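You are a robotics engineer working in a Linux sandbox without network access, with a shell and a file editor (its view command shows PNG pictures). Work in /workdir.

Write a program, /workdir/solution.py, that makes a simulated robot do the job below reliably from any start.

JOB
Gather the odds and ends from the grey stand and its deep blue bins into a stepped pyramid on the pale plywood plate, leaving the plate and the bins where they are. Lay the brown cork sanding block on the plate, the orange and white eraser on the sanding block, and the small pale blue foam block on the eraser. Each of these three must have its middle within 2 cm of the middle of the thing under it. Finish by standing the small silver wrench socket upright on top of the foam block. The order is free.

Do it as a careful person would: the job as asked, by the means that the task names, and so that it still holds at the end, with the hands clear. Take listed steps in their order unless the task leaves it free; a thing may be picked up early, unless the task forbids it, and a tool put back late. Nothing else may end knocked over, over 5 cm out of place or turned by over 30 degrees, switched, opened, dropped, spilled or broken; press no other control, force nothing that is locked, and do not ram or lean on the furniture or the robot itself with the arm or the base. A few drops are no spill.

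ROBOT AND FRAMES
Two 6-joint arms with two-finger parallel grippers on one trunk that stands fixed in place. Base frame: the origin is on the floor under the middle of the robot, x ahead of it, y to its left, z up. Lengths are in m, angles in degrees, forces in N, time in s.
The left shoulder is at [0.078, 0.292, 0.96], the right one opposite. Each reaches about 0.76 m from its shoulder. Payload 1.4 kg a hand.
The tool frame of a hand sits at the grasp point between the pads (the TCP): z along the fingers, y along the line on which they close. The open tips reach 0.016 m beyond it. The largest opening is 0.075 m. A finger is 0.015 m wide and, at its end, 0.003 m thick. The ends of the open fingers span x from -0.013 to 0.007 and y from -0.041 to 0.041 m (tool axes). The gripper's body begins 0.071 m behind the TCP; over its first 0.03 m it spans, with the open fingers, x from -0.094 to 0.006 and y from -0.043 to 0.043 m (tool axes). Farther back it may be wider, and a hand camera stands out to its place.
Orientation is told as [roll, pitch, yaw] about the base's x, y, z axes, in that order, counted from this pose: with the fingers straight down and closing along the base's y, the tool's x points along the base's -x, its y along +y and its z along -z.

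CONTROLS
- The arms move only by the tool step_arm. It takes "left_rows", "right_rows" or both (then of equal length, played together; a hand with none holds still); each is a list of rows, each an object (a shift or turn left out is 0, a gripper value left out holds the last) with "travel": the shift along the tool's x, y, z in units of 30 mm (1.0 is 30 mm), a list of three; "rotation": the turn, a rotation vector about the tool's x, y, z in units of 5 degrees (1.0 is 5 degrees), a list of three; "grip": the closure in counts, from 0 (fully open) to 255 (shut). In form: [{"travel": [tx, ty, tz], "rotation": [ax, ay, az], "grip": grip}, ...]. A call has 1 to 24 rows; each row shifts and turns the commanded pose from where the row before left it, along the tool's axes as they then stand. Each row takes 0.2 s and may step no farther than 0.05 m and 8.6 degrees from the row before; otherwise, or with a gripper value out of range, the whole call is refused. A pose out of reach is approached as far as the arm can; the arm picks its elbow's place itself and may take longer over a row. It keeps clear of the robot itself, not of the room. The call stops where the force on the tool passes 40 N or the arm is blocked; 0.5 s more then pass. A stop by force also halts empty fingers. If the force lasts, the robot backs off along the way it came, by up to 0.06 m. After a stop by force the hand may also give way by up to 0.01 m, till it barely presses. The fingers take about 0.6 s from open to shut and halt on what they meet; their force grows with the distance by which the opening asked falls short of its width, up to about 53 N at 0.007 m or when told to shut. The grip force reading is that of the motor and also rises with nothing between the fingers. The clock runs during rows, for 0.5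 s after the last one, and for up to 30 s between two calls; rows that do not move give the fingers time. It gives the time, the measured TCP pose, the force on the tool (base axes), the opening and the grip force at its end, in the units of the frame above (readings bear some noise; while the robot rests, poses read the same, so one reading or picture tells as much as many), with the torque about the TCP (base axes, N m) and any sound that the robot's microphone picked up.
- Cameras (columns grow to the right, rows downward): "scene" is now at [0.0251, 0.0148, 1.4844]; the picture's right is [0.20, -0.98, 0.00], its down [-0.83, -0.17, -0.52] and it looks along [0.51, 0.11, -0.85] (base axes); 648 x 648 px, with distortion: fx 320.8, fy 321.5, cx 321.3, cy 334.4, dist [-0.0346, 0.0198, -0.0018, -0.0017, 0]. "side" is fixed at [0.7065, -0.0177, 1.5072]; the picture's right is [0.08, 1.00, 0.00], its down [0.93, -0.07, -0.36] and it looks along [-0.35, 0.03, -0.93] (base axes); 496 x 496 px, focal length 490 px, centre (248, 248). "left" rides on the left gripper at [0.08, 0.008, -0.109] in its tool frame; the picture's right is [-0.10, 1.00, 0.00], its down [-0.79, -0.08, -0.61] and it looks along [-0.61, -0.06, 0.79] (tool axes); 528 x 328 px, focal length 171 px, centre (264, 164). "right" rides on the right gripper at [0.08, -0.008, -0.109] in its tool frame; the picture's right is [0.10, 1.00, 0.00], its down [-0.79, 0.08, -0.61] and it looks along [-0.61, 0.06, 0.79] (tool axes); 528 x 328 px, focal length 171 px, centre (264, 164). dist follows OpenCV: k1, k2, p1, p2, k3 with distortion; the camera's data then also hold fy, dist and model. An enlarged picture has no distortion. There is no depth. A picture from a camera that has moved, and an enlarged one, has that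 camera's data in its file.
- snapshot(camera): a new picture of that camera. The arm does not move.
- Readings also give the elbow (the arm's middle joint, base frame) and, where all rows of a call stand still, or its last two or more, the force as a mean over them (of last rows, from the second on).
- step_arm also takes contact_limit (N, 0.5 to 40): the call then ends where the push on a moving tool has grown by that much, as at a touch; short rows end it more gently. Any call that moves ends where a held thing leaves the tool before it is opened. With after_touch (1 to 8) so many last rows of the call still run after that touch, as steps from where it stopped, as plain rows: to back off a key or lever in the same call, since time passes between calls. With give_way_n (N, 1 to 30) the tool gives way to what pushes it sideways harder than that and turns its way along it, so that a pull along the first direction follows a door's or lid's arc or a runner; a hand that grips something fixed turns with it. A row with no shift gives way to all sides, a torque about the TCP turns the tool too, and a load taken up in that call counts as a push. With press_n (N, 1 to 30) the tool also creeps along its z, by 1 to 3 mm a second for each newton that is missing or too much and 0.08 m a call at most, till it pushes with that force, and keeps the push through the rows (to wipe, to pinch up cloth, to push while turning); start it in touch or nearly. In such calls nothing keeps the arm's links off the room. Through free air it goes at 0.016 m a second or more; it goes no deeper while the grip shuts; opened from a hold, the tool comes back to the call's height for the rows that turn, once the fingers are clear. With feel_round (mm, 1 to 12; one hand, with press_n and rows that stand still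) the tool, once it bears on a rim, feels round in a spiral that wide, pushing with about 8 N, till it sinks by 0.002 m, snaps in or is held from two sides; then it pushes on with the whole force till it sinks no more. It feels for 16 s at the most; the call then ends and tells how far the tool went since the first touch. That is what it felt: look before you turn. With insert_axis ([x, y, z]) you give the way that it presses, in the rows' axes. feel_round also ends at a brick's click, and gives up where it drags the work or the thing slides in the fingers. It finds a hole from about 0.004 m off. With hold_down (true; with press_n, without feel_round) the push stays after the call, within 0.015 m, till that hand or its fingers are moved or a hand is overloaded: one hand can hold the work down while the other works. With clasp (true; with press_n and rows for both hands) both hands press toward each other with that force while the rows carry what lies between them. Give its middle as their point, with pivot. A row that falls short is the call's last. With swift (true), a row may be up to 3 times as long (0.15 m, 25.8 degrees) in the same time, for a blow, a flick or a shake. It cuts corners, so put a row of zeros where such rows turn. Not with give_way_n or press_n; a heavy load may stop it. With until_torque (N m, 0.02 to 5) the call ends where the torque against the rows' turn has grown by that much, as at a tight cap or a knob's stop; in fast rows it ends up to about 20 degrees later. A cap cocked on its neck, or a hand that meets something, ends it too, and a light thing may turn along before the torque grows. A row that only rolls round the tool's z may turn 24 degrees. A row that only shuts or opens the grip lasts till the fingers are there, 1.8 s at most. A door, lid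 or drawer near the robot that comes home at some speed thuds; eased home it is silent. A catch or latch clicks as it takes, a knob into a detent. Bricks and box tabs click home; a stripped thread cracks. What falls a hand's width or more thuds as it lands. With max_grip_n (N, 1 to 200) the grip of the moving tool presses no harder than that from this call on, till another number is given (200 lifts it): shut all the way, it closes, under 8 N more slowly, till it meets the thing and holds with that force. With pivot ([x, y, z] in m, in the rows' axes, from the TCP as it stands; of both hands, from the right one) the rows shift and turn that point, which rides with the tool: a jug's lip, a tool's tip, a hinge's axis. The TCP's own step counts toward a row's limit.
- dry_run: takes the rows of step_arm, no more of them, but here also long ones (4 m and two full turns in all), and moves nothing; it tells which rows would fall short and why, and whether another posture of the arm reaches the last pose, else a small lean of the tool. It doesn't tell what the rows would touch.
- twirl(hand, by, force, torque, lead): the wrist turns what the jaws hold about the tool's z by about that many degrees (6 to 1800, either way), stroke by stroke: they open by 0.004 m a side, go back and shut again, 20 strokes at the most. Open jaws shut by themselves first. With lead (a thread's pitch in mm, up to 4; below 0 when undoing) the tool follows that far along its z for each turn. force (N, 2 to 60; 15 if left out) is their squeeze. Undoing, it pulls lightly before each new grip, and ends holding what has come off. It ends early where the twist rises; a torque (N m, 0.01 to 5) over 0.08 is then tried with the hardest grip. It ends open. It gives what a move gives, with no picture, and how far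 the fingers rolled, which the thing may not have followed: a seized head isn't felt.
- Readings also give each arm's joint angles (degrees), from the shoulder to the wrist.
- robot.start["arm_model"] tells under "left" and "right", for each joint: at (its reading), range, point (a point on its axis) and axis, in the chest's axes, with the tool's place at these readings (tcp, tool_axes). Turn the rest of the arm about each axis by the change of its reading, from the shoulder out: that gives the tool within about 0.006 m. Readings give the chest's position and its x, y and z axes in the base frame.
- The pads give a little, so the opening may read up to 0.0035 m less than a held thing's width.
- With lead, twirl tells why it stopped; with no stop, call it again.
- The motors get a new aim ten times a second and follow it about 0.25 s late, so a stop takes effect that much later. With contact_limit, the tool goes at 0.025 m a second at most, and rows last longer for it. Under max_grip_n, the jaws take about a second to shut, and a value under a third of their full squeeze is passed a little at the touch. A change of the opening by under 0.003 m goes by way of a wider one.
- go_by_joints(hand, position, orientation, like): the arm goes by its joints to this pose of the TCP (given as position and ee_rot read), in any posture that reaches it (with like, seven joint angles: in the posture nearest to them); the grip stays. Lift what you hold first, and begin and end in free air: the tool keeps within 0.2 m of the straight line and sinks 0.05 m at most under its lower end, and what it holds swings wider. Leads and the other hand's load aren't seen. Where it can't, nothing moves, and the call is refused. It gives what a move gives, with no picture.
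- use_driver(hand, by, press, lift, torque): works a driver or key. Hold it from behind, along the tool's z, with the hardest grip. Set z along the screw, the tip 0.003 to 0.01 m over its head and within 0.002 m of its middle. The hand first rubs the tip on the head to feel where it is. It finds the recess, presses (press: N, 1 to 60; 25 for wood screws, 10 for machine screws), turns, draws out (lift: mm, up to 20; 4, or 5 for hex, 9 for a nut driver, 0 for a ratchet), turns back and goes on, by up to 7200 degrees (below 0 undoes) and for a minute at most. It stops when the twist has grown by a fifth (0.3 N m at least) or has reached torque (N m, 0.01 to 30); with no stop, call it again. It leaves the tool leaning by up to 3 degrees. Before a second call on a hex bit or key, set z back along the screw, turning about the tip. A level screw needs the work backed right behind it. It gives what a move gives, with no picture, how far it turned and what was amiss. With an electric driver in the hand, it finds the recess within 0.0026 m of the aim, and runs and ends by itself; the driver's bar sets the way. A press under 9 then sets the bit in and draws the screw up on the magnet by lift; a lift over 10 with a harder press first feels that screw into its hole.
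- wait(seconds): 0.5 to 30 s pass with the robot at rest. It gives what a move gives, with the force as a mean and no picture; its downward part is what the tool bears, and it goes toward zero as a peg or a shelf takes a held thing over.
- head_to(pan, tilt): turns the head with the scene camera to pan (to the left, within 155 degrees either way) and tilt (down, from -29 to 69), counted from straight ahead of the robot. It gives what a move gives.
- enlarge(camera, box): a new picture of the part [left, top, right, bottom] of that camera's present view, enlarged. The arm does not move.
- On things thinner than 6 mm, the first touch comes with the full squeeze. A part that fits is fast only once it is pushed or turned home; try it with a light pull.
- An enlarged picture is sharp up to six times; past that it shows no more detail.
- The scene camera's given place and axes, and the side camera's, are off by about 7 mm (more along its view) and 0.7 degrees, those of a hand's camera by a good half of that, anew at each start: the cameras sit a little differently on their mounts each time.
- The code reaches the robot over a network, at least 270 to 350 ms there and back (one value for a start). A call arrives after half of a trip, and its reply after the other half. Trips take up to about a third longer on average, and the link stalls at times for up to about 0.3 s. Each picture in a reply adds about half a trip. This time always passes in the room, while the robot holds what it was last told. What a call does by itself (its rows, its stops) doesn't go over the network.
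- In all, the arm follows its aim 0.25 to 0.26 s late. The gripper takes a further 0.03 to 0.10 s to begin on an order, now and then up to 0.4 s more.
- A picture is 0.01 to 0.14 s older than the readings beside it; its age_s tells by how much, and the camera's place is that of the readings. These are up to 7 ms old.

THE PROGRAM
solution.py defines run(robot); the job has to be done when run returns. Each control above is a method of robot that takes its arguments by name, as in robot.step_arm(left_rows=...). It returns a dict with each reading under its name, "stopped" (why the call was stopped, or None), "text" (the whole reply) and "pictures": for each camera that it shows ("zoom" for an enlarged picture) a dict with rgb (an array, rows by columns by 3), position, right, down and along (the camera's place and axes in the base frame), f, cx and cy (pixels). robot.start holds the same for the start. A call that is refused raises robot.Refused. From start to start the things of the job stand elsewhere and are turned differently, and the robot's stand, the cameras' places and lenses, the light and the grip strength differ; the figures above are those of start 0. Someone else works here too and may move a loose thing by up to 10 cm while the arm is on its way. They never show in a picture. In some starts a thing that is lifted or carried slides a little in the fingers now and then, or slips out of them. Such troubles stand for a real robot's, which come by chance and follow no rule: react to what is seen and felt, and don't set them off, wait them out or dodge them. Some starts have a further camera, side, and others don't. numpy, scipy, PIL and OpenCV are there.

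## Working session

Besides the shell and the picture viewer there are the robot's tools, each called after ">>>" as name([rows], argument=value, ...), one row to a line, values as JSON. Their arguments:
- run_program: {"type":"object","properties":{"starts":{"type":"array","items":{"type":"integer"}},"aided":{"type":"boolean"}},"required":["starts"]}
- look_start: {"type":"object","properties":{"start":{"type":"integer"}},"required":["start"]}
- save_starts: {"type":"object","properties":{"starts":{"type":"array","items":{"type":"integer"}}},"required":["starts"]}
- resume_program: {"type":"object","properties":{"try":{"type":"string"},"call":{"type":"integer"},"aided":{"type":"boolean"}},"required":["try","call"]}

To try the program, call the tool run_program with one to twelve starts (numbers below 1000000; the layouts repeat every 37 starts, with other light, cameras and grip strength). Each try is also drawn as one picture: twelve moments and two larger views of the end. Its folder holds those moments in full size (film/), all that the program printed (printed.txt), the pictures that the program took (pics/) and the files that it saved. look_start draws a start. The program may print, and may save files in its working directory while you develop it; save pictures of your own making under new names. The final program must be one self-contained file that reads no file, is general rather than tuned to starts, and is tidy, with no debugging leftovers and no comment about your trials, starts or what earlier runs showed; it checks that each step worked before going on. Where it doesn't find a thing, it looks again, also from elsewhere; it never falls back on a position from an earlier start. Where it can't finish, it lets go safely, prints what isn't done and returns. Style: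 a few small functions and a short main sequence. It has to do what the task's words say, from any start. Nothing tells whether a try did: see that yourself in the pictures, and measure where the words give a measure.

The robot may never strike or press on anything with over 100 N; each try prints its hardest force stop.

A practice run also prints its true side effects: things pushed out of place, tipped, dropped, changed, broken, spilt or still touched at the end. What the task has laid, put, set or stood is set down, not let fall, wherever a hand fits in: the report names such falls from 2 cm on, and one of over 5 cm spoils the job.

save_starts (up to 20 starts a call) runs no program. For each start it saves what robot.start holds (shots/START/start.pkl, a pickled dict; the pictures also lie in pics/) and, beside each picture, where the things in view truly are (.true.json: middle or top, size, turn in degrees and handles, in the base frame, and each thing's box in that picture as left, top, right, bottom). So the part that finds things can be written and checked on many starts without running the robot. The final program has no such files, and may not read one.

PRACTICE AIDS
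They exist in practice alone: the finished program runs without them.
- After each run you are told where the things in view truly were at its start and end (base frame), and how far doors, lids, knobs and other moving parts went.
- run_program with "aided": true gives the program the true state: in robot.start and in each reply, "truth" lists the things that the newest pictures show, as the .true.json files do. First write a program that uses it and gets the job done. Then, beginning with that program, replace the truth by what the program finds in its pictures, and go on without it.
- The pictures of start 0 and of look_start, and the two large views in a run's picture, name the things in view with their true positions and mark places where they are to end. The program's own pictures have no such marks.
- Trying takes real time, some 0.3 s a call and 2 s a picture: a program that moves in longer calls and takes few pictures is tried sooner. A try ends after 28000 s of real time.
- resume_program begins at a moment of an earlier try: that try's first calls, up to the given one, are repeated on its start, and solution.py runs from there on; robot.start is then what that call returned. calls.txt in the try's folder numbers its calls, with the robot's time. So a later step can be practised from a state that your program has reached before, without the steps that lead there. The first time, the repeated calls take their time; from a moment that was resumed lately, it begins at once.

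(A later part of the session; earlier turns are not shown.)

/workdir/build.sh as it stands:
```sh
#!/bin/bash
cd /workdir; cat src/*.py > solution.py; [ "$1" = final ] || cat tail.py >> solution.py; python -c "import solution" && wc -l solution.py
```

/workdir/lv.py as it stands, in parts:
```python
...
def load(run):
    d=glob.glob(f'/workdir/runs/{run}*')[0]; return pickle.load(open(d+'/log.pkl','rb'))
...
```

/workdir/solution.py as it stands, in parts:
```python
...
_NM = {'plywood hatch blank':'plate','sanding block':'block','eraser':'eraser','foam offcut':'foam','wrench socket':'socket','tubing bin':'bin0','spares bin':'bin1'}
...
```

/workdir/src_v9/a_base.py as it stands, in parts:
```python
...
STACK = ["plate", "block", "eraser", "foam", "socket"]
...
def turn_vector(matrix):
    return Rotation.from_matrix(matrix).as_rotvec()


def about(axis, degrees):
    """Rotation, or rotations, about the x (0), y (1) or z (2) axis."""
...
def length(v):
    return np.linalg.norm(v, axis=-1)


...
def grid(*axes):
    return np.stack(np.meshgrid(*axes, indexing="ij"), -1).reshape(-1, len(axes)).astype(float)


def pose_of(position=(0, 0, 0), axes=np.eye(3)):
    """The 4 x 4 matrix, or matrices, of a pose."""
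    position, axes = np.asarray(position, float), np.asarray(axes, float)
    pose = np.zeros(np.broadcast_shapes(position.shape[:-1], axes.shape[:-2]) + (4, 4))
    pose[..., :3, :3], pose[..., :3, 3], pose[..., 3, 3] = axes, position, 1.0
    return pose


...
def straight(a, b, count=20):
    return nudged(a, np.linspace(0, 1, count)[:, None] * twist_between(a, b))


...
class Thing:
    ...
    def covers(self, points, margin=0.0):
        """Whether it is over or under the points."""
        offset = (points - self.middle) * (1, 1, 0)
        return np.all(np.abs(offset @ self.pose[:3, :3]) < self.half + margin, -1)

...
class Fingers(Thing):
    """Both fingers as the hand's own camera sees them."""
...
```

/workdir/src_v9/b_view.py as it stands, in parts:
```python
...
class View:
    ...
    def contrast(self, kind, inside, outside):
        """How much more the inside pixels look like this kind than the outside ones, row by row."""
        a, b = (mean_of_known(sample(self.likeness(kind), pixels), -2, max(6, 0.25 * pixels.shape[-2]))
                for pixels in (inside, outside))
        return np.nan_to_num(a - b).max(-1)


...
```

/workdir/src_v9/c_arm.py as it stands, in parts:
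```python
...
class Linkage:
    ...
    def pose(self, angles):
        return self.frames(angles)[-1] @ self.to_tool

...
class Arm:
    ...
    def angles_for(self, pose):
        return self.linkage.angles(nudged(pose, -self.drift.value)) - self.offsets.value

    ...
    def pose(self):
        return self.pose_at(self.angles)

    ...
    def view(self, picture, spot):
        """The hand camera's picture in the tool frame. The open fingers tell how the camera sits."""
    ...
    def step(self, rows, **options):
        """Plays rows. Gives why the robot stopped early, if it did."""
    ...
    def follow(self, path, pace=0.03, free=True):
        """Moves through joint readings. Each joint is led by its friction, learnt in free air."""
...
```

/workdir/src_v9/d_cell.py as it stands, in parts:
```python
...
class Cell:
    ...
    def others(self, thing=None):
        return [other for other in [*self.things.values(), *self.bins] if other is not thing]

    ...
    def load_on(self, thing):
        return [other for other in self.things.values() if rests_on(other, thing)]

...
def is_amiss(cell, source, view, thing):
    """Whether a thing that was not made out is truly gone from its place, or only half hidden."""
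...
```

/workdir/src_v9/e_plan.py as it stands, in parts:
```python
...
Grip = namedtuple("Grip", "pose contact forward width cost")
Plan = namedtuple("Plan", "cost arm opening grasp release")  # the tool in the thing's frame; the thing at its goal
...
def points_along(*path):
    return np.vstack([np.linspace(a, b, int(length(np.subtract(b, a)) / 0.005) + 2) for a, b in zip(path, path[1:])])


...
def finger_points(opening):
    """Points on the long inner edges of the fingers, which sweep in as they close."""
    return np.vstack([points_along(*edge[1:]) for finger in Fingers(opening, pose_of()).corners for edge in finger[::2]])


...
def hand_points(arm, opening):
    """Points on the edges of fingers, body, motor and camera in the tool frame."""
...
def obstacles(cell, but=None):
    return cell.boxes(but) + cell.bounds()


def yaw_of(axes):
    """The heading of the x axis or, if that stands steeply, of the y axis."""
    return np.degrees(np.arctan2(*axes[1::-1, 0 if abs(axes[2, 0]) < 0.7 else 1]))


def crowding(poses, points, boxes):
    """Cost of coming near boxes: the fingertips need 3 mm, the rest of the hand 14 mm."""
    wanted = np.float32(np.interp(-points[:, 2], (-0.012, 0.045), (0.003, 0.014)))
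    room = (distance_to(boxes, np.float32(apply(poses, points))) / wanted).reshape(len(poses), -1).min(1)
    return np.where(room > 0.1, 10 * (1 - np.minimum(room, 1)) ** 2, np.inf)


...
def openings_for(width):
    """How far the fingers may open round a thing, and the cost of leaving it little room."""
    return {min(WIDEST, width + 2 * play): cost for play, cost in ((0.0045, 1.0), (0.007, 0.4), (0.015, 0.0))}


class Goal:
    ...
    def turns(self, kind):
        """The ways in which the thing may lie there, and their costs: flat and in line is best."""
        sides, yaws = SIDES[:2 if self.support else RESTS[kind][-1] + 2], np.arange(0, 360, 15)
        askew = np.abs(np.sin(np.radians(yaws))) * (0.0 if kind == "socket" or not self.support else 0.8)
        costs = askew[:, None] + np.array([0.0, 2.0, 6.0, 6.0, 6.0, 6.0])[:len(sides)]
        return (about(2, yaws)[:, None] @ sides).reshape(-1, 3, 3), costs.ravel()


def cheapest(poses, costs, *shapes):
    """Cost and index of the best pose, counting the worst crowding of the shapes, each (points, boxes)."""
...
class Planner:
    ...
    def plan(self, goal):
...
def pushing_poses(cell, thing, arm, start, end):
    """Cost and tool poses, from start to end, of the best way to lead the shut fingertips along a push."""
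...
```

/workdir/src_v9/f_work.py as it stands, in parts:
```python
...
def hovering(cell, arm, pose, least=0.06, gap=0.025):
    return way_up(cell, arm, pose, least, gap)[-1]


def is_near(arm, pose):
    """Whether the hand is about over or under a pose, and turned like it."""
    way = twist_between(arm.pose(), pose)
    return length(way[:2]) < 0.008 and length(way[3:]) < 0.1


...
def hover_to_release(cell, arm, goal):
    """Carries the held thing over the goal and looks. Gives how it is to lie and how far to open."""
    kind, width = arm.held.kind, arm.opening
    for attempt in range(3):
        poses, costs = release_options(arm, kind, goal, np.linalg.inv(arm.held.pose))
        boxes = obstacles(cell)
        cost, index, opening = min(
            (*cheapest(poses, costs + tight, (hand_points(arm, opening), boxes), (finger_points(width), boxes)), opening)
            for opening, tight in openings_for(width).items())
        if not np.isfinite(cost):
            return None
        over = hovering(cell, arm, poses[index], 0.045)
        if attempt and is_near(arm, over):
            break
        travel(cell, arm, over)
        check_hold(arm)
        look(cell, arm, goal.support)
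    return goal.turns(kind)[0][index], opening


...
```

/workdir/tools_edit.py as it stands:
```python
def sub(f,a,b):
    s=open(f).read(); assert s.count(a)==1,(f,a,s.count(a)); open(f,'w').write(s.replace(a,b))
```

```bash
cd /workdir && awk 'length > 120 {print FILENAME": "FNR": "length": "$0}' src/*.py; python -m pyflakes solution.py 2>/dev/null | head; grep -n "#" src/*.py | cut -c1-190
```

```text
src/b_view.py: 222: 128:         if by_edges.strength > found.strength + 0.04 and view.contrast(thing.colour, *map(view.pixels, marks)) > 0.6 * contrast:
src/c_arm.py: 176: 121:         """Degrees between the joints and their limits at true poses. Those of a nearly straight elbow count for less."""
src/c_arm.py: 242: 121:         return [{"travel": (step[:3, 3] / 0.03).tolist(), "rotation": np.degrees(turn_vector(step[:3, :3]) / 5).tolist()}
src/d_cell.py: 82: 124:         below = [] if kind == "bin" else self.bins + [self.things[k] for k in STACK[:STACK.index(kind)] if k in self.things]
src/d_cell.py: 288: 134:     for thing in sorted(cell.others(), key=lambda other: (other is not wanted, other.kind == "bin", length(other.middle - view.eye))):
src/d_cell.py: 294: 121:             if thing is wanted or (thing.kind != "bin" and not cell.load_on(thing) and is_amiss(cell, arm, view, thing)):
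src/e_plan.py: 18: 121:     return np.vstack([points_along(*edge[1:]) for finger in Fingers(opening, pose_of()).corners for edge in finger[::2]])
src/e_plan.py: 86: 131:             yield Grip(pose_of(contact - axes @ pad, axes), contact, forward, width, cost + (pitch / (25 if upright else 45)) ** 2)
src/e_plan.py: 150: 121:             best = min(best, *zip(costs[batch] + np.max([crowding(poses[batch], *shape) for shape in shapes], 0), batch))
src/e_plan.py: 191: 121:         for arm, (k, grip) in itertools.product(self.arms, sorted(enumerate(self.grips), key=lambda item: item[1].cost)):
src/e_plan.py: 211: 125:                     best = Plan(cost, arm, opening, grasp, goal.pose(self.thing.kind, goal.turns(self.thing.kind)[0][index]))
src/e_plan.py: 264: 128:     for yaw, along, slant in grid(yaw_of(thing.pose) + np.arange(0, 360, 90), np.linspace(-0.8, 0.8, 5), (-35, -18, 0, 18, 35)):
src/e_plan.py: 271: 123:             pose, point, slant = pose_of(point + step, about(2, spin)) @ pose_of(-point) @ pose, point + step, slant - spin
src/e_plan.py: 280: 131:     askew = sum(np.sin(2 * np.radians(yaw_of(pose) - yaw_of(other.pose))) ** 2 for other in cell.bins if other.covers(pose[:3, 3]))
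src/e_plan.py: 309: 130:         cost, poses, arm = min(((*pushing_poses(cell, thing, arm, start, end), arm) for arm in cell.arms), key=lambda way: way[0])
src/f_work.py: 58: 124:             return arm.follow(np.vstack([arm.angles_for(straight(start, up)), sweep, arm.angles_for(straight(over, goal))]))
src/f_work.py: 113: 121:         if is_near(arm, hovering(cell, arm, thing.pose @ plan.grasp, least)) and abs(arm.opening - plan.opening) < 0.003:
src/f_work.py: 164: 121:             (*cheapest(poses, costs + tight, (hand_points(arm, opening), boxes), (finger_points(width), boxes)), opening)
src/a_base.py:24:# Boxes as (low corner, high corner). A bin's back wall has a ledge; its low front wall is at +x.
src/a_base.py:30:TRAY = ((0.172, -0.161, 0.0), (0.28, 0.083, 0.075))  # from the foot of the far bin, turned by 11 degrees
src/a_base.py:31:BENCH = ((0.19, -0.025, 0.0), (1.0, 0.5, 0.14))  # this and the next two from the middle of the stand
src/a_base.py:34:TRUNK = ((-0.5, -0.5, 0.0), (0.166, 0.5, 1.0))  # this and the next in the base frame
src/a_base.py:39:# Sections of a finger in the tool frame: z, least x, greatest x, thickness.
src/a_base.py:49:# ---------------------------------------------------------------- geometry
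src/a_base.py:159:# ---------------------------------------------------------------- shapes
src/a_base.py:167:        self.merit = 0.0  # how well it matched the picture in which it was found
src/b_view.py:3:# ---------------------------------------------------------------- pictures
src/b_view.py:7:SURE_EDGES = {"hole": 0.48, "eraser": 0.56, "foam": 0.56}  # edge strength that chance does not reach
src/b_view.py:8:BIN_SHADE = np.float32([(0.0, 0.0), (-0.06, 0.17)])  # shift of red and blue in plain light and deep in a bin
src/b_view.py:215:        # Deep in a bin or close under the hand the colours fade, and only sharp edges tell.
src/b_view.py:219:        # A side in deep shade misleads the colour fit.
src/c_arm.py:3:# ---------------------------------------------------------------- arms and cameras
src/c_arm.py:136:    FRICTION = np.array([0.23, 0.85, 0.4, 0.3, 0.27, 0.27])  # degrees that a joint stops short
src/c_arm.py:137:    STRETCH = np.array([0, -0.5, 1, -0.5, 0, 0])  # a motion that a nearly straight arm reads poorly
src/c_arm.py:138:    DRIFT = spread(0.0025, 0.0025, 0.5, 0.5)  # the part of its error that changes with posture
src/d_cell.py:3:# ---------------------------------------------------------------- seeing the work
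src/d_cell.py:7:RESTING = spread(0.02, 0.0003, 0.2, 8.0)  # doubt about a thing just found lying flat
src/d_cell.py:8:# How a held thing may have moved: slide, swing, doubts about shift, swing and skew, and how readily that is believed.
src/d_cell.py:9:SEATS = [(0.0, 0.0, 0.0015, 0.04, 0.015, 0.13),  # not at all
src/d_cell.py:10:         (0.0, 0.0, 0.0035, 0.03, 0.015, 0.03),  # shifted
src/d_cell.py:11:         *[(0.006, swing, 0.0015, 0.04, 0.015, 0.0) for swing in (-0.16, 0.0, 0.16)],  # slid down and swung
src/d_cell.py:12:         (0.003, 0.0, 0.006, 0.15, 0.12, -0.1),  # askew
src/d_cell.py:13:         (0.016, 0.0, 0.0015, 0.08, 0.015, 0.0)]  # slid to the very tips, as only the smooth socket does
src/d_cell.py:28:        self.handled = set()  # kinds that may have fallen on another side
src/d_cell.py:260:            cell.belief.loosen(thing, spread(0.04, 0.0, 0.0, 3.0))  # lest the arm be blamed for the whole shift
src/e_plan.py:3:# ---------------------------------------------------------------- planning
src/e_plan.py:6:Plan = namedtuple("Plan", "cost arm opening grasp release")  # the tool in the thing's frame; the thing at its goal
src/f_work.py:3:# ---------------------------------------------------------------- moving things
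src/f_work.py:218:# ---------------------------------------------------------------- the job
```

```bash
cd /workdir && cat > ed21.py <<'EOF'
from tools_edit import sub
A,B,C,D,E,F = ['src/'+n for n in ('a_base.py','b_view.py','c_arm.py','d_cell.py','e_plan.py','f_work.py')]
sub(B, '''        if by_edges.strength > found.strength + 0.04 and view.contrast(thing.colour, *map(view.pixels, marks)) > 0.6 * contrast:
''', '''        keeps_colour = view.contrast(thing.colour, *map(view.pixels, marks)) > 0.6 * contrast
        if keeps_colour and by_edges.strength > found.strength + 0.04:
''')
sub(C, '''"""Degrees between the joints and their limits at true poses. Those of a nearly straight elbow count for less."""''',
 '''"""Degrees between the joints and their limits at true poses; a nearly straight elbow's count for less."""''')
sub(C, '''        return [{"travel": (step[:3, 3] / 0.03).tolist(), "rotation": np.degrees(turn_vector(step[:3, :3]) / 5).tolist()}
''', '''        return [{"travel": (step[:3, 3] / 0.03).tolist(),
                 "rotation": np.degrees(turn_vector(step[:3, :3]) / 5).tolist()}
''')
sub(D, '''        below = [] if kind == "bin" else self.bins + [self.things[k] for k in STACK[:STACK.index(kind)] if k in self.things]
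        for other in below:
''', '''        if kind == "bin":
            return height
        for other in self.bins + [self.things[lower] for lower in STACK[:STACK.index(kind)] if lower in self.things]:
''')
sub(D, '''    for thing in sorted(cell.others(), key=lambda other: (other is not wanted, other.kind == "bin", length(other.middle - view.eye))):
''', '''    nearest_first = sorted(cell.others(), key=lambda other: length(other.middle - view.eye))
    for thing in sorted(nearest_first, key=lambda other: (other is not wanted, other.kind == "bin")):
''')
sub(D, '''            if thing is wanted or (thing.kind != "bin" and not cell.load_on(thing) and is_amiss(cell, arm, view, thing)):
''', '''            loose = thing.kind != "bin" and not cell.load_on(thing)
            if thing is wanted or (loose and is_amiss(cell, arm, view, thing)):
''')
sub(D, "# slid to the very tips, as only the smooth socket does", "# slid to the very tips (for the socket only)")
sub(E, '''    return np.vstack([points_along(*edge[1:]) for finger in Fingers(opening, pose_of()).corners for edge in finger[::2]])
''', '''    fingers = Fingers(opening, pose_of()).corners
    return np.vstack([points_along(*edge[1:]) for finger in fingers for edge in finger[::2]])
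''')
sub(E, '''            yield Grip(pose_of(contact - axes @ pad, axes), contact, forward, width, cost + (pitch / (25 if upright else 45)) ** 2)
''', '''            cost += (pitch / (25 if upright else 45)) ** 2
            yield Grip(pose_of(contact - axes @ pad, axes), contact, forward, width, cost)
''')
sub(E, '''            best = min(best, *zip(costs[batch] + np.max([crowding(poses[batch], *shape) for shape in shapes], 0), batch))
''', '''            crowded = np.max([crowding(poses[batch], *shape) for shape in shapes], 0)
            best = min(best, *zip(costs[batch] + crowded, batch))
''')
sub(E, '''        for arm, (k, grip) in itertools.product(self.arms, sorted(enumerate(self.grips), key=lambda item: item[1].cost)):
''', '''        best_first = sorted(enumerate(self.grips), key=lambda item: item[1].cost)
        for arm, (k, grip) in itertools.product(self.arms, best_first):
''')
sub(E, '''                    best = Plan(cost, arm, opening, grasp, goal.pose(self.thing.kind, goal.turns(self.thing.kind)[0][index]))
''', '''                    axes = goal.turns(self.thing.kind)[0][index]
                    best = Plan(cost, arm, opening, grasp, goal.pose(self.thing.kind, axes))
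''')
sub(E, '''    for yaw, along, slant in grid(yaw_of(thing.pose) + np.arange(0, 360, 90), np.linspace(-0.8, 0.8, 5), (-35, -18, 0, 18, 35)):
''', '''    sides = yaw_of(thing.pose) + np.arange(0, 360, 90)
    for yaw, along, slant in grid(sides, np.linspace(-0.8, 0.8, 5), (-35, -18, 0, 18, 35)):
''')
sub(E, '''            pose, point, slant = pose_of(point + step, about(2, spin)) @ pose_of(-point) @ pose, point + step, slant - spin
''', '''            pose = pose_of(point + step, about(2, spin)) @ pose_of(-point) @ pose
            point, slant = point + step, slant - spin
''')
sub(E, '''    askew = sum(np.sin(2 * np.radians(yaw_of(pose) - yaw_of(other.pose))) ** 2 for other in cell.bins if other.covers(pose[:3, 3]))
''', '''    askew = sum(np.sin(2 * np.radians(yaw_of(pose) - yaw_of(other.pose))) ** 2
                for other in cell.bins if other.covers(pose[:3, 3]))
''')
sub(E, '''        cost, poses, arm = min(((*pushing_poses(cell, thing, arm, start, end), arm) for arm in cell.arms), key=lambda way: way[0])
''', '''        ways = [(*pushing_poses(cell, thing, arm, start, end), arm) for arm in cell.arms]
        cost, poses, arm = min(ways, key=lambda way: way[0])
''')
sub(F, '''            return arm.follow(np.vstack([arm.angles_for(straight(start, up)), sweep, arm.angles_for(straight(over, goal))]))
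''', '''            rise, fall = arm.angles_for(straight(start, up)), arm.angles_for(straight(over, goal))
            return arm.follow(np.vstack([rise, sweep, fall]))
''')
sub(F, '''        if is_near(arm, hovering(cell, arm, thing.pose @ plan.grasp, least)) and abs(arm.opening - plan.opening) < 0.003:
''', '''        over = hovering(cell, arm, thing.pose @ plan.grasp, least)
        if is_near(arm, over) and abs(arm.opening - plan.opening) < 0.003:
''')
sub(F, '''        boxes = obstacles(cell)
        cost, index, opening = min(
            (*cheapest(poses, costs + tight, (hand_points(arm, opening), boxes), (finger_points(width), boxes)), opening)
            for opening, tight in openings_for(width).items())
''', '''        boxes, fingers = obstacles(cell), finger_points(width)
        cost, index, opening = min(
            (*cheapest(poses, costs + tight, (hand_points(arm, opening), boxes), (fingers, boxes)), opening)
            for opening, tight in openings_for(width).items())
''')
EOF
python ed21.py && awk 'length > 120 {print FILENAME": "FNR}' src/*.py; ./build.sh final
```

```text
1873 solution.py
```

>>> run_program(starts=[105,106,107,108,109,110,111,112,113,114,115,116], aided=false)

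```text
start 105: the program ran to its end; ended at 242 s after 118 calls; force stops 0; side effects: none; picture: runs/032_start105/film.png
truly, at the start (base frame, m): sanding block middle [0.654, 0.053, 0.615], turned -180.0 degrees; plywood hatch blank middle [0.434, 0.038, 0.606], turned -141.0 degrees; eraser middle [0.387, 0.27, 0.61], turned -180.0 degrees; foam offcut middle [0.557, 0.25, 0.615], turned -180.0 degrees; wrench socket middle [0.576, -0.048, 0.614], turned 142.0 degrees; tubing bin middle [0.387, 0.27, 0.662], turned -180.0 degrees; spares bin middle [0.557, 0.27, 0.662], turned -180.0 degrees; maroon dust sheet middle [0.296, 0.501, 0.67], its own corners [[0.621, 0.533, 0.372], [-0.008, 0.516, 0.382], [-0.043, 0.474, 0.484], [0.615, 0.474, 0.492]], 7% lying open; blue parts bin middle [0.786, 0.275, 0.637], turned -169.0 degrees; spanner middle [0.788, 0.26, 0.608], turned -92.0 degrees
truly, at the end (base frame, m): sanding block middle [0.436, 0.038, 0.627], turned -142.0 degrees; plywood hatch blank middle [0.434, 0.038, 0.606], turned -142.0 degrees; eraser middle [0.438, 0.036, 0.648], turned -143.0 degrees; foam offcut middle [0.438, 0.038, 0.664], turned 37.0 degrees; wrench socket middle [0.436, 0.036, 0.689], turned 136.0 degrees
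the fingers did not close on the eraser
The stack stands.

start 106: the program ran to its end; ended at 195 s after 100 calls; force stops 0; side effects: none; picture: runs/032_start106/film.png
truly, at the start (base frame, m): sanding block middle [0.614, -0.124, 0.615], turned 180.0 degrees; plywood hatch blank middle [0.427, -0.133, 0.606], turned 33.0 degrees; eraser middle [0.387, 0.101, 0.61], turned 180.0 degrees; foam offcut middle [0.557, 0.081, 0.615], turned 180.0 degrees; wrench socket middle [0.581, -0.215, 0.614], turned 31.0 degrees; tubing bin middle [0.387, 0.101, 0.662], turned 180.0 degrees; spares bin middle [0.557, 0.101, 0.662], turned 180.0 degrees
truly, at the end (base frame, m): sanding block middle [0.426, -0.134, 0.627], turned -147.0 degrees; plywood hatch blank middle [0.427, -0.133, 0.606], turned 33.0 degrees; eraser middle [0.426, -0.135, 0.648], turned -147.0 degrees; foam offcut middle [0.43, -0.136, 0.664], turned -147.0 degrees; wrench socket middle [0.431, -0.132, 0.689], turned 32.0 degrees
The stack stands.

start 107: the program ran to its end; ended at 182 s after 91 calls; force stops 0; side effects: none; picture: runs/032_start107/film.png
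truly, at the start (base frame, m): sanding block middle [0.567, -0.101, 0.615], turned 180.0 degrees; plywood hatch blank middle [0.332, -0.064, 0.606], turned 157.0 degrees; eraser middle [0.337, 0.155, 0.61], turned 180.0 degrees; foam offcut middle [0.507, 0.135, 0.615], turned 180.0 degrees; wrench socket middle [0.505, -0.183, 0.614], turned -150.0 degrees; tubing bin middle [0.337, 0.155, 0.662], turned 180.0 degrees; spares bin middle [0.507, 0.155, 0.662], turned 180.0 degrees; blue parts bin middle [0.736, 0.16, 0.637], turned -169.0 degrees; spanner middle [0.738, 0.145, 0.608], turned -92.0 degrees; maroon dust sheet middle [0.247, 0.501, 0.67], its own corners [[0.571, 0.532, 0.372], [-0.058, 0.516, 0.382], [-0.092, 0.474, 0.484], [0.566, 0.474, 0.492]], 7% lying open
truly, at the end (base frame, m): sanding block middle [0.332, -0.063, 0.627], turned 157.0 degrees; plywood hatch blank middle [0.332, -0.064, 0.606], turned 157.0 degrees; eraser middle [0.336, -0.063, 0.648], turned 158.0 degrees; foam offcut middle [0.335, -0.062, 0.664], turned 158.0 degrees; wrench socket middle [0.336, -0.063, 0.689], turned -148.0 degrees
The stack stands.

start 108: the program ran to its end; ended at 195 s after 99 calls; force stops 0; side effects: none; picture: runs/032_start108/film.png
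truly, at the start (base frame, m): sanding block middle [0.651, 0.022, 0.615], turned 180.0 degrees; plywood hatch blank middle [0.44, 0.03, 0.606], turned -21.0 degrees; eraser middle [0.337, 0.238, 0.61], turned 180.0 degrees; foam offcut middle [0.507, 0.218, 0.615], turned 180.0 degrees; wrench socket middle [0.346, -0.107, 0.614], turned 26.0 degrees; tubing bin middle [0.337, 0.238, 0.662], turned 180.0 degrees; spares bin middle [0.507, 0.238, 0.662], turned 180.0 degrees; maroon dust sheet middle [0.247, 0.501, 0.67], its own corners [[0.571, 0.532, 0.372], [-0.058, 0.516, 0.382], [-0.092, 0.474, 0.484], [0.566, 0.474, 0.492]], 7% lying open; blue parts bin middle [0.736, 0.243, 0.637], turned -169.0 degrees; spanner middle [0.738, 0.228, 0.608], turned -92.0 degrees
truly, at the end (base frame, m): sanding block middle [0.44, 0.028, 0.627], turned 173.0 degrees; plywood hatch blank middle [0.44, 0.03, 0.606], turned -21.0 degrees; eraser middle [0.44, 0.029, 0.648], turned 174.0 degrees; foam offcut middle [0.44, 0.027, 0.664], turned -6.0 degrees; wrench socket middle [0.441, 0.027, 0.689], turned 5.0 degrees
The stack stands.

start 109: the program ran to its end; ended at 290 s after 127 calls; force stops 0; side effects: none; picture: runs/032_start109/film.png
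truly, at the start (base frame, m): sanding block middle [0.671, -0.023, 0.615], turned 180.0 degrees; plywood hatch blank middle [0.413, -0.082, 0.606], turned 163.0 degrees; eraser middle [0.349, 0.15, 0.61], turned 180.0 degrees; foam offcut middle [0.519, 0.13, 0.615], turned 180.0 degrees; wrench socket middle [0.506, -0.241, 0.614], turned 175.0 degrees; tubing bin middle [0.349, 0.15, 0.662], turned 180.0 degrees; spares bin middle [0.519, 0.15, 0.662], turned 180.0 degrees; maroon dust sheet middle [0.296, 0.452, 0.67], its own corners [[0.617, 0.488, 0.369], [-0.012, 0.473, 0.392], [-0.037, 0.442, 0.468], [0.619, 0.421, 0.493]], 8% lying open
truly, at the end (base frame, m): sanding block middle [0.418, -0.084, 0.627], turned 154.0 degrees; plywood hatch blank middle [0.413, -0.082, 0.606], turned 163.0 degrees; eraser middle [0.418, -0.085, 0.648], turned 154.0 degrees; foam offcut middle [0.418, -0.087, 0.664], turned 153.0 degrees; wrench socket middle [0.419, -0.086, 0.689], turned -180.0 degrees
the fingers did not close on the eraser
The stack stands.

start 110: the program ran to its end; ended at 209 s after 104 calls; force stops 0; side effects: none; picture: runs/032_start110/film.png
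truly, at the start (base frame, m): sanding block middle [0.686, 0.007, 0.615], turned 180.0 degrees; plywood hatch blank middle [0.433, -0.001, 0.606], turned 180.0 degrees; eraser middle [0.419, 0.2, 0.61], turned 180.0 degrees; foam offcut middle [0.589, 0.18, 0.615], turned 180.0 degrees; wrench socket middle [0.568, -0.123, 0.614], turned 30.0 degrees; tubing bin middle [0.419, 0.2, 0.662], turned 180.0 degrees; spares bin middle [0.589, 0.2, 0.662], turned 180.0 degrees; maroon dust sheet middle [0.297, 0.501, 0.67], its own corners [[0.621, 0.532, 0.372], [-0.008, 0.516, 0.382], [-0.042, 0.474, 0.484], [0.616, 0.474, 0.492]], 7% lying open; blue parts bin middle [0.818, 0.205, 0.637], turned -169.0 degrees
truly, at the end (base frame, m): sanding block middle [0.431, -0.001, 0.627], turned 180.0 degrees; plywood hatch blank middle [0.433, -0.001, 0.606], turned 180.0 degrees; eraser middle [0.435, -0.002, 0.648], turned 179.0 degrees; foam offcut middle [0.432, 0.0, 0.664], turned 178.0 degrees; wrench socket middle [0.431, -0.003, 0.689], turned 59.0 degrees
The stack stands.

start 111: the program ran to its end; ended at 227 s after 113 calls; force stops 0; side effects: none; picture: runs/032_start111/film.png
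truly, at the start (base frame, m): sanding block middle [0.672, -0.068, 0.615], turned 180.0 degrees; plywood hatch blank middle [0.51, -0.127, 0.606], turned -9.0 degrees; eraser middle [0.387, 0.151, 0.61], turned 180.0 degrees; foam offcut middle [0.557, 0.131, 0.615], turned 180.0 degrees; wrench socket middle [0.355, -0.141, 0.614], turned -18.0 degrees; tubing bin middle [0.387, 0.151, 0.662], turned 180.0 degrees; spares bin middle [0.557, 0.151, 0.662], turned 180.0 degrees; maroon dust sheet middle [0.297, 0.501, 0.67], its own corners [[0.621, 0.532, 0.372], [-0.008, 0.516, 0.382], [-0.042, 0.474, 0.484], [0.616, 0.474, 0.492]], 7% lying open
truly, at the end (base frame, m): sanding block middle [0.51, -0.127, 0.627], turned 171.0 degrees; plywood hatch blank middle [0.51, -0.127, 0.606], turned -9.0 degrees; eraser middle [0.514, -0.126, 0.648], turned 172.0 degrees; foam offcut middle [0.516, -0.126, 0.664], turned -129.0 degrees; wrench socket middle [0.515, -0.128, 0.689], turned -14.0 degrees
The stack stands.

start 112: the program ran to its end; ended at 181 s after 60 calls; force stops 0; side effects: sander tipped; picture: runs/032_start112/film.png
truly, at the start (base frame, m): sanding block middle [0.639, -0.024, 0.615], turned 180.0 degrees; plywood hatch blank middle [0.49, -0.001, 0.606], turned -93.0 degrees; eraser middle [0.437, 0.227, 0.61], turned 180.0 degrees; foam offcut middle [0.607, 0.207, 0.615], turned 180.0 degrees; wrench socket middle [0.585, -0.169, 0.614], turned 32.0 degrees; tubing bin middle [0.437, 0.227, 0.662], turned 180.0 degrees; spares bin middle [0.607, 0.227, 0.662], turned 180.0 degrees; maroon dust sheet middle [0.347, 0.501, 0.67], its own corners [[0.671, 0.532, 0.372], [0.042, 0.516, 0.382], [0.008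, 0.474, 0.484], [0.666, 0.474, 0.492]], 7% lying open
truly, at the end (base frame, m): sanding block middle [0.595, -0.012, 0.631], turned 149.0 degrees; plywood hatch blank middle [0.488, -0.001, 0.606], turned -92.0 degrees; eraser middle [0.437, 0.227, 0.61], turned 180.0 degrees; foam offcut middle [0.607, 0.207, 0.615], turned 180.0 degrees; wrench socket middle [0.585, -0.169, 0.614], turned 32.0 degrees
the right arm stopped: stopped in row 9 (right hand): the held thing left the tool; the commanded pose is now the measured one
the block has slipped out of the fingers
no hand can take the block where it belongs
no hand can take the block where it belongs
no hand can take the block where it belongs
no hand can take the block where it belongs
no hand can take the block where it belongs
no hand can take the block where it belongs
no hand can take the block where it belongs
no hand can take the block where it belongs
no hand can take the block where it belongs
no hand can take the block where it belongs
no hand can take the block where it belongs
no hand can take the block where it belongs
no hand can take the block where it belongs
no hand can take the block where it belongs
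no hand can take the block where it belongs
no hand can take the block where it belongs
no hand can take the block where it belongs
no hand can take the block where it belongs
no hand can take the block where it belongs
Not stacked: block, eraser, foam, socket

start 113: the program ran to its end; ended at 208 s after 108 calls; force stops 0; side effects: none; picture: runs/032_start113/film.png
truly, at the start (base frame, m): sanding block middle [0.672, -0.116, 0.615], turned 180.0 degrees; plywood hatch blank middle [0.491, -0.07, 0.606], turned 180.0 degrees; eraser middle [0.417, 0.15, 0.61], turned 180.0 degrees; foam offcut middle [0.587, 0.13, 0.615], turned 180.0 degrees; wrench socket middle [0.473, -0.144, 0.614], turned 142.0 degrees; tubing bin middle [0.417, 0.15, 0.662], turned 180.0 degrees; spares bin middle [0.587, 0.15, 0.662], turned 180.0 degrees; maroon dust sheet middle [0.296, 0.452, 0.67], its own corners [[0.617, 0.487, 0.369], [-0.013, 0.472, 0.392], [-0.036, 0.439, 0.469], [0.619, 0.422, 0.493]], 8% lying open
truly, at the end (base frame, m): sanding block middle [0.493, -0.07, 0.627], turned 180.0 degrees; plywood hatch blank middle [0.491, -0.07, 0.606], turned 180.0 degrees; eraser middle [0.497, -0.073, 0.648], turned -164.0 degrees; foam offcut middle [0.499, -0.075, 0.664], turned -167.0 degrees; wrench socket middle [0.498, -0.074, 0.689], turned 130.0 degrees; maroon dust sheet middle [0.296, 0.452, 0.67], its own corners [[0.617, 0.487, 0.369], [-0.013, 0.471, 0.392], [-0.036, 0.44, 0.469], [0.619, 0.422, 0.493]], 8% lying open
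The stack stands.

start 114: the program ran to its end; ended at 190 s after 99 calls; force stops 0; side effects: none; picture: runs/032_start114/film.png
truly, at the start (base frame, m): sanding block middle [0.618, 0.018, 0.615], turned 180.0 degrees; plywood hatch blank middle [0.358, 0.033, 0.606], turned -146.0 degrees; eraser middle [0.387, 0.264, 0.61], turned 180.0 degrees; foam offcut middle [0.557, 0.244, 0.615], turned 180.0 degrees; wrench socket middle [0.443, -0.125, 0.614], turned -128.0 degrees; tubing bin middle [0.387, 0.264, 0.662], turned 180.0 degrees; spares bin middle [0.557, 0.264, 0.662], turned 180.0 degrees; maroon dust sheet middle [0.297, 0.501, 0.67], its own corners [[0.621, 0.532, 0.372], [-0.008, 0.516, 0.382], [-0.042, 0.474, 0.484], [0.616, 0.474, 0.492]], 7% lying open
truly, at the end (base frame, m): sanding block middle [0.36, 0.034, 0.627], turned -145.0 degrees; plywood hatch blank middle [0.358, 0.033, 0.606], turned -146.0 degrees; eraser middle [0.362, 0.033, 0.648], turned -145.0 degrees; foam offcut middle [0.36, 0.033, 0.664], turned -146.0 degrees; wrench socket middle [0.362, 0.034, 0.689], turned -128.0 degrees; tubing bin middle [0.387, 0.264, 0.662], turned 180.0 degrees
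The stack stands.

start 115: the program ran to its end; ended at 193 s after 103 calls; force stops 0; side effects: none; picture: runs/032_start115/film.png
truly, at the start (base frame, m): sanding block middle [0.696, 0.052, 0.615], turned 180.0 degrees; plywood hatch blank middle [0.496, -0.086, 0.606], turned 108.0 degrees; eraser middle [0.337, 0.254, 0.61], turned 180.0 degrees; foam offcut middle [0.507, 0.234, 0.615], turned 180.0 degrees; wrench socket middle [0.382, -0.022, 0.614], turned 92.0 degrees; tubing bin middle [0.337, 0.254, 0.662], turned 180.0 degrees; spares bin middle [0.507, 0.254, 0.662], turned 180.0 degrees; maroon dust sheet middle [0.247, 0.501, 0.67], its own corners [[0.571, 0.532, 0.372], [-0.058, 0.516, 0.382], [-0.092, 0.474, 0.484], [0.566, 0.474, 0.492]], 7% lying open; blue parts bin middle [0.736, 0.259, 0.637], turned -169.0 degrees; spanner middle [0.738, 0.244, 0.608], turned -92.0 degrees
truly, at the end (base frame, m): sanding block middle [0.498, -0.083, 0.627], turned 112.0 degrees; plywood hatch blank middle [0.496, -0.086, 0.606], turned 108.0 degrees; eraser middle [0.497, -0.083, 0.648], turned -99.0 degrees; foam offcut middle [0.499, -0.085, 0.664], turned -114.0 degrees; wrench socket middle [0.5, -0.087, 0.689], turned 83.0 degrees; tubing bin middle [0.337, 0.254, 0.662], turned 180.0 degrees
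The stack stands.

start 116: the program ran to its end; ended at 192 s after 102 calls; force stops 0; side effects: none; picture: runs/032_start116/film.png
truly, at the start (base frame, m): sanding block middle [0.615, 0.025, 0.615], turned 180.0 degrees; plywood hatch blank middle [0.435, 0.021, 0.606], turned -94.0 degrees; eraser middle [0.387, 0.256, 0.61], turned 180.0 degrees; foam offcut middle [0.557, 0.236, 0.615], turned 180.0 degrees; wrench socket middle [0.448, -0.108, 0.614], turned -88.0 degrees; tubing bin middle [0.387, 0.256, 0.662], turned 180.0 degrees; spares bin middle [0.557, 0.256, 0.662], turned 180.0 degrees; maroon dust sheet middle [0.297, 0.501, 0.67], its own corners [[0.621, 0.532, 0.372], [-0.008, 0.516, 0.382], [-0.042, 0.474, 0.484], [0.616, 0.474, 0.492]], 7% lying open
truly, at the end (base frame, m): sanding block middle [0.434, 0.022, 0.627], turned -94.0 degrees; plywood hatch blank middle [0.435, 0.021, 0.606], turned -94.0 degrees; eraser middle [0.438, 0.02, 0.648], turned 86.0 degrees; foam offcut middle [0.438, 0.023, 0.664], turned -93.0 degrees; wrench socket middle [0.439, 0.022, 0.689], turned -118.0 degrees; tubing bin middle [0.387, 0.256, 0.662], turned 180.0 degrees
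The stack stands.
```

View /workdir/runs/032_start112/film.png

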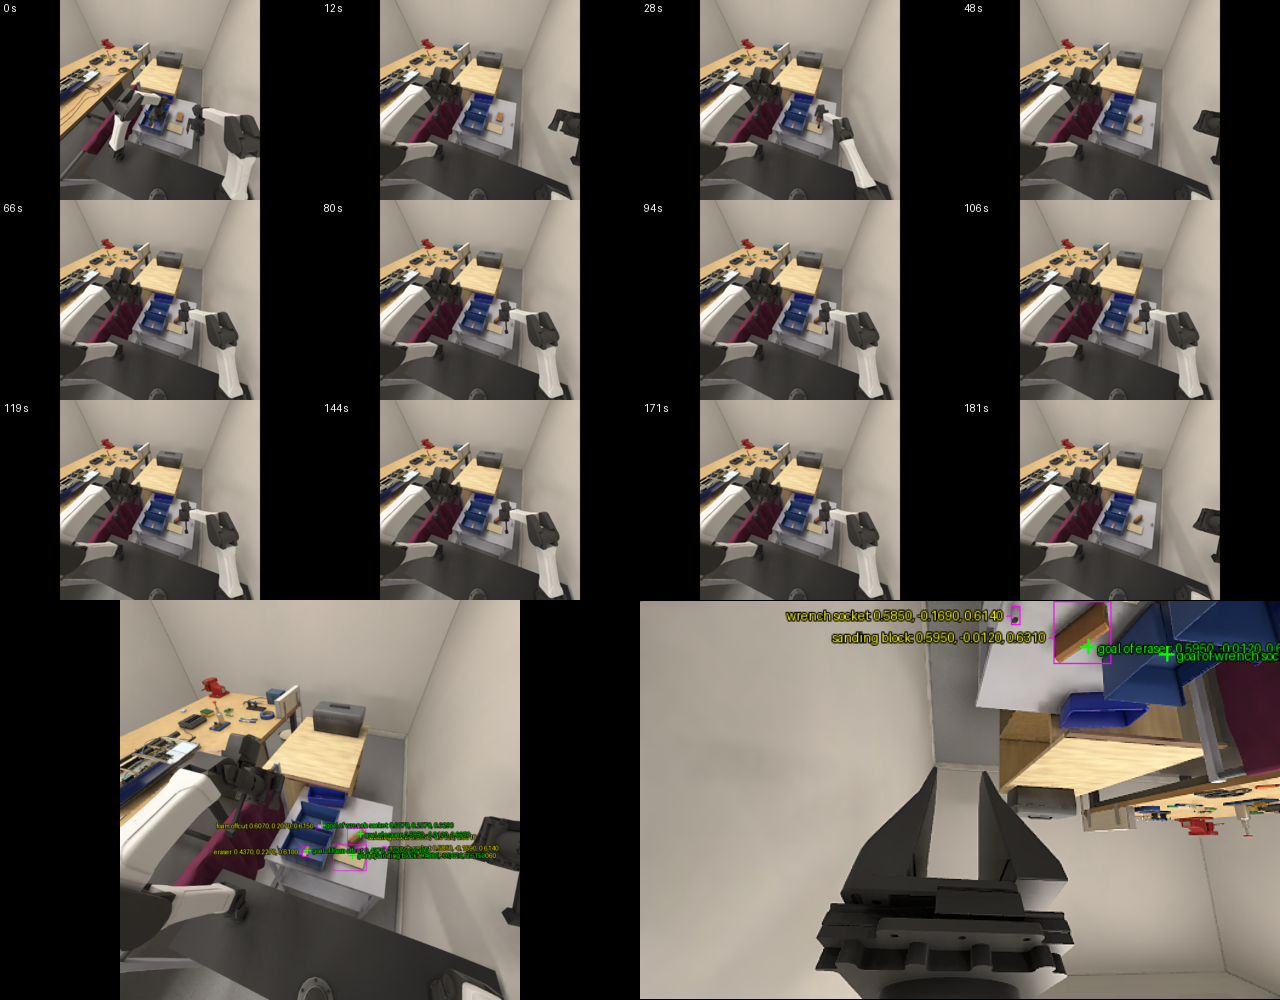

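```bash
cd /workdir && rm -rf src_v9 && cp -r src src_v9 && cp solution.py final_v9.py && cut -c1-200 runs/032_start112/calls.txt | head -40; ls runs/032_start112 runs/032_start112/pics | head -70
```

```text
1 3.3 s step_arm
2 6.6 s step_arm
3 6.9 s enlarge
4 10.6 s enlarge
5 11.9 s enlarge
6 13.2 s enlarge
7 21.8 s step_arm
8 22.2 s snapshot
9 24.7 s step_arm
10 26.1 s step_arm
11 26.5 s snapshot
12 28.1 s step_arm
13 30.6 s step_arm
14 30.9 s snapshot
15 32.7 s step_arm
16 34.2 s step_arm
17 35.8 s step_arm
18 37.7 s step_arm
19 39.0 s step_arm
20 41.5 s step_arm
21 43.0 s step_arm
22 48.3 s step_arm
23 48.7 s enlarge
24 58.9 s step_arm
25 59.3 s snapshot
26 65.5 s step_arm
27 65.8 s snapshot
28 72.7 s step_arm
29 73.1 s snapshot
30 79.7 s step_arm
31 80.1 s snapshot
32 85.9 s step_arm
33 86.3 s snapshot
34 94.1 s step_arm
35 94.5 s snapshot
36 100.0 s step_arm
37 100.3 s snapshot
38 105.6 s step_arm
39 106.0 s snapshot
40 111.9 s step_arm
runs/032_start112:
calls.txt
film
film.png
pics
printed.txt
solution.py

runs/032_start112/pics:
000_left.json
000_left.png
000_right.json
000_right.png
000_scene.json
000_scene.png
000_side.json
000_side.png
004_zoom.json
004_zoom.png
005_zoom.json
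005_zoom.png
006_zoom.json
006_zoom.png
008_zoom.json
008_zoom.png
011_right.json
011_right.png
014_right.json
014_right.png
018_right.json
018_right.png
030_zoom.json
030_zoom.png
033_right.json
033_right.png
036_right.json
036_right.png
039_right.json
039_right.png
042_right.json
042_right.png
045_right.json
045_right.png
048_right.json
048_right.png
051_right.json
051_right.png
054_right.json
054_right.png
057_right.json
057_right.png
060_right.json
060_right.png
063_right.json
063_right.png
065_right.json
065_right.png
068_right.json
068_right.png
071_right.json
071_right.png
073_right.json
073_right.png
076_right.json
076_right.png
078_right.json
078_right.png
081_right.json
081_right.png
```

```bash
cd /workdir && ls runs | wc -l; grep -l "slipped\|left the tool" runs/*/printed.txt | while read f; do echo "$(dirname $f | cut -d/ -f2): $(grep -o 'the [a-z]* has slipped' $f | awk '{print $2}' | tr '\n' ' ') left:$(grep -c 'left the tool' $f) | $(tail -1 $f)"; done; cat summ.py; ls runs/031_start97 runs/031_start97/film
```

```text
167
014_start19:  left:1 | The stack stands.
014_start20:  left:1 | Not stacked: eraser, foam, socket
014_start22:  left:1 | The stack stands.
015_start22:  left:1 | 0.0
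022_start47: eraser  left:1 | The stack stands.
022_start81: socket socket  left:2 | Not stacked: socket
025_start48: block  left:1 | The stack stands.
025_start73: foam  left:1 | Not stacked: socket
026_start49: block  left:1 | The stack stands.
027_start62: foam  left:1 | The stack stands.
028_start8:  left:1 | solmod.Trouble: the right arm stopped: stopped in row 11 (right hand): the held thing left the tool; the commanded pose is now the measured one
030_start85: eraser eraser  left:2 | Not stacked: eraser, foam, socket
030_start90: eraser  left:1 | The stack stands.
030_start91: block  left:1 | Not stacked: block, eraser, foam, socket
031_start91: eraser  left:1 | The stack stands.
031_start97: block  left:1 | The stack stands.
032_start112: block  left:1 | Not stacked: block, eraser, foam, socket
"""python summ.py RUNPREFIX : one line a start"""
import sys,glob,re
for d in sorted(glob.glob(f'/workdir/runs/{sys.argv[1]}_*'),key=lambda d:int(d.split('start')[1])):
    L=open(d+'/trace.txt').read().splitlines(); out=[]
    for l in L:
        n=l[1:l.index(']')].split()[0] if l.startswith('[') else ''
        b=l[l.index(']')+1:].strip() if l.startswith('[') else l
        if b.startswith('PICK'): p=b.split(); out.append(f'{p[1][0]}{p[2][0]}{p[3]}')
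        elif b.startswith('PLACED'): out.append('='+re.sub(r'\s+',',',b.split('true')[1].strip(' []').strip()).replace('.','').rsplit(',',1)[0] if 'true [' in b else '=')
        elif b.startswith('TROUBLE'): out.append(f'<{n}:{b[8:]}>')
        elif b.startswith('TRUTH'): out.append(f'({n}:{b.split()[2]}'+re.sub(r'[\s.]+',' ',b[b.index("["):])+')')
        elif b.startswith(('STOPPED','THUD','PUSH','CRASH')): out.append(f'!{n}:{b[:40]}')
    print(d.split('_')[-1],' '.join(out))
runs/031_start97:
calls.txt
film
film.png
log.pkl
pics
printed.txt
solution.py
trace.txt

runs/031_start97/film:
00_0s.png
01_22s.png
02_34s.png
03_61s.png
04_81s.png
05_100s.png
06_116s.png
07_146s.png
08_174s.png
09_209s.png
10_237s.png
11_267s.png
```

```bash
cd /workdir && ./build.sh >/dev/null && cat > t75.py <<'EOF'
import sys,pickle,glob,numpy as np
import solution as S
np.set_printoptions(precision=0,suppress=True,linewidth=200)
NM={v:k for k,v in S._NM.items()}
for d in sys.argv[1:]:
    d=glob.glob('runs/'+d)[0]
    try: calls,_=pickle.load(open(d+'/log.pkl','rb'))
    except Exception as e: print(d,e); continue
    for i,(name,k,c,st) in enumerate(calls):
        if c.get('stopped') and 'left the tool' in c['stopped']:
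            hand='left' if 'left_rows' in k else 'right'
            p0=calls[i-1][2]; 
            g=[j for j in range(i) if any(r.get('grip')==255 for r in calls[j][1].get(hand+'_rows',[]))][-1]
            print(d,'call',i,c['stopped'][:18],'of',len(k[hand+'_rows']),'grip call',g,'t since',round(c['t']-calls[g][2]['t'],1),'w',calls[g][2][hand+'_grip_width'],'F',calls[g][2][hand+'_finger_force'], 'thud' in c['text'])
            print('  grip at',np.array(calls[g][2][hand+'_position'])*1000,calls[g][2][hand+'_ee_rot'],' from',np.array(p0[hand+'_position'])*1000,' stop',np.array(c[hand+'_position'])*1000,c[hand+'_ee_rot'])
            before={t['name']:t for j in range(g+1) for t in calls[j][2].get('truth') or []}
            done=set()
            for j in range(i,min(i+12,len(calls))):
                for t in calls[j][2].get('truth') or []:
                    if t['name'] in S._NM and t['name'] not in done:
                        done.add(t['name']); o=before.get(t['name'])
                        if o and (np.linalg.norm(np.subtract(o['centre'],t['centre']))>.004): print('  ',t['name'],np.array(o['centre'])*1000,o.get('yaw'),'->',np.array(t['centre'])*1000,t.get('yaw'),'tilt',t.get('tilt'))
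EOF
python t75.py 014_start19 014_start20 014_start22 022_start47 022_start81 025_start48 025_start73 026_start49 027_start62 028_start8 030_start85 030_start90 030_start91 031_start91 031_start97
```

```text
runs/014_start19 call 69 stopped in row 7 ( of 7 grip call 68 t since 2.5 w 0.0212 F 20.6 False
  grip at [374. 221. 623.] [-6.9, -11.9, -1.3]  from [374. 221. 623.]  stop [369. 223. 704.] [-7.2, -11.4, -1.5]
   eraser [405. 221. 610.] -180.0 -> [396. 216. 610.] 174.0 tilt 0
runs/014_start20 call 85 stopped in row 7 ( of 7 grip call 84 t since 2.7 w 0.0217 F 23.2 False
  grip at [321. 172. 628.] [-10.8, -14.4, -2.6]  from [321. 172. 628.]  stop [322. 179. 707.] [-11.3, -14.4, -2.3]
   eraser [347. 174. 610.] 180.0 -> [322. 147. 610.] -171.0 tilt 180
runs/014_start22 call 61 stopped in row 5 ( of 5 grip call 60 t since 2.4 w 0.0212 F 22.5 False
  grip at [315. 232. 627.] [0.2, -10.8, 0.5]  from [315. 232. 627.]  stop [311. 235. 676.] [0.5, -10.1, 0.0]
   eraser [338. 236. 610.] -180.0 -> [330. 237. 610.] 178.0 tilt 0
runs/022_start47 call 42 stopped in row 6 ( of 6 grip call 41 t since 2.7 w 0.0214 F 21.9 False
  grip at [412. 326. 624.] [1.9, -10.6, -1.6]  from [412. 326. 624.]  stop [411. 326. 679.] [1.8, -10.3, -1.3]
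   eraser [438. 325. 610.] 179.0 -> [429. 326. 610.] -180.0 tilt 0
runs/022_start81 call 105 stopped in row 6 ( of 6 grip call 103 t since 4.1 w 0.0173 F 31.0 False
  grip at [ 306. -323.  620.] [1.6, -5.3, 30.9]  from [ 306. -323.  650.]  stop [ 372. -273.  742.] [1.3, -4.9, 27.5]
   wrench socket [ 310. -323.  614.] -144.0 -> [ 328. -363.  608.] 148.0 tilt 90
runs/022_start81 call 191 stopped in row 9 ( of 20 grip call 189 t since 4.3 w 0.0185 F 25.9 True
  grip at [ 330. -354.  618.] [-7.3, -28.8, -109.0]  from [ 329. -355.  648.]  stop [ 328. -328.  740.] [-12.3, -13.5, -110.6]
   wrench socket [ 331. -364.  609.] 153.0 -> [ 285. -380.  614.] -48.0 tilt 180
runs/025_start48 call 22 stopped in row 11  of 16 grip call 20 t since 5.8 w 0.0644 F 50.8 False
  grip at [648. -18. 637.] [21.8, -42.8, -8.0]  from [646. -25. 700.]  stop [ 544. -121.  688.] [11.5, -29.0, 53.9]
   sanding block [678. -18. 617.] -177.0 -> [610. -76. 615.] -139.0 tilt 0
runs/025_start73 call 67 stopped in row 7 ( of 7 grip call 66 t since 2.7 w 0.0349 F 18.5 False
  grip at [594. 186. 624.] [5.8, -28.0, -91.9]  from [594. 186. 624.]  stop [595. 186. 691.] [6.1, -28.2, -92.1]
   foam offcut [589. 181. 617.] -176.0 -> [599. 192. 615.] -175.0 tilt 0
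runs/026_start49 call 21 stopped in row 8 ( of 18 grip call 19 t since 4.5 w 0.0617 F 46.1 False
  grip at [643.  31. 623.] [-3.7, -48.9, 1.5]  from [637.  34. 644.]  stop [620.  11. 720.] [0.7, -43.3, -20.6]
   sanding block [648.  34. 615.] -180.0 -> [636.  19. 615.] 150.0 tilt 0
runs/027_start62 call 107 stopped in row 16  of 24 grip call 105 t since 6.5 w 0.0366 F 16.0 True
  grip at [ 598. -180.  634.] [-7.5, -13.0, 46.9]  from [ 596. -182.  694.]  stop [ 535. -166.  787.] [-7.1, -12.5, 59.7]
   foam offcut [ 606. -175.  620.] 147.0 -> [ 709. -132.  615.] 10.0 tilt 180
runs/028_start8 call 33 stopped in row 11  of 15 grip call 30 t since 5.5 w 0.0183 F 26.9 FalseTraceback (most recent call last):
  File "/workdir/t75.py", line 15, in <module>
    print('  grip at',np.array(calls[g][2][hand+'_position'])*1000,calls[g][2][hand+'_ee_rot'],' from',np.array(p0[hand+'_position'])*1000,' stop',np.array(c[hand+'_position'])*1000,c[hand+'_ee_rot'])
                                                                                                                ~~^^^^^^^^^^^^^^^^^^
KeyError: 'right_position'
```

```bash
cd /workdir && python - <<'EOF'
import cv2,numpy as np
a=cv2.imread('runs/032_start112/pics/033_right.png'); b=cv2.imread('runs/032_start112/pics/030_zoom.png'); c=cv2.imread('runs/032_start112/pics/018_right.png')
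print(a.shape,b.shape)
a=cv2.resize(a,None,fx=1.5,fy=1.5,interpolation=cv2.INTER_CUBIC); b=cv2.resize(b,(a.shape[0],a.shape[0]))
cv2.imwrite('/tmp/lv.png',np.hstack([a,b]))
EOF
```

```text
(328, 528, 3) (648, 648, 3)
```

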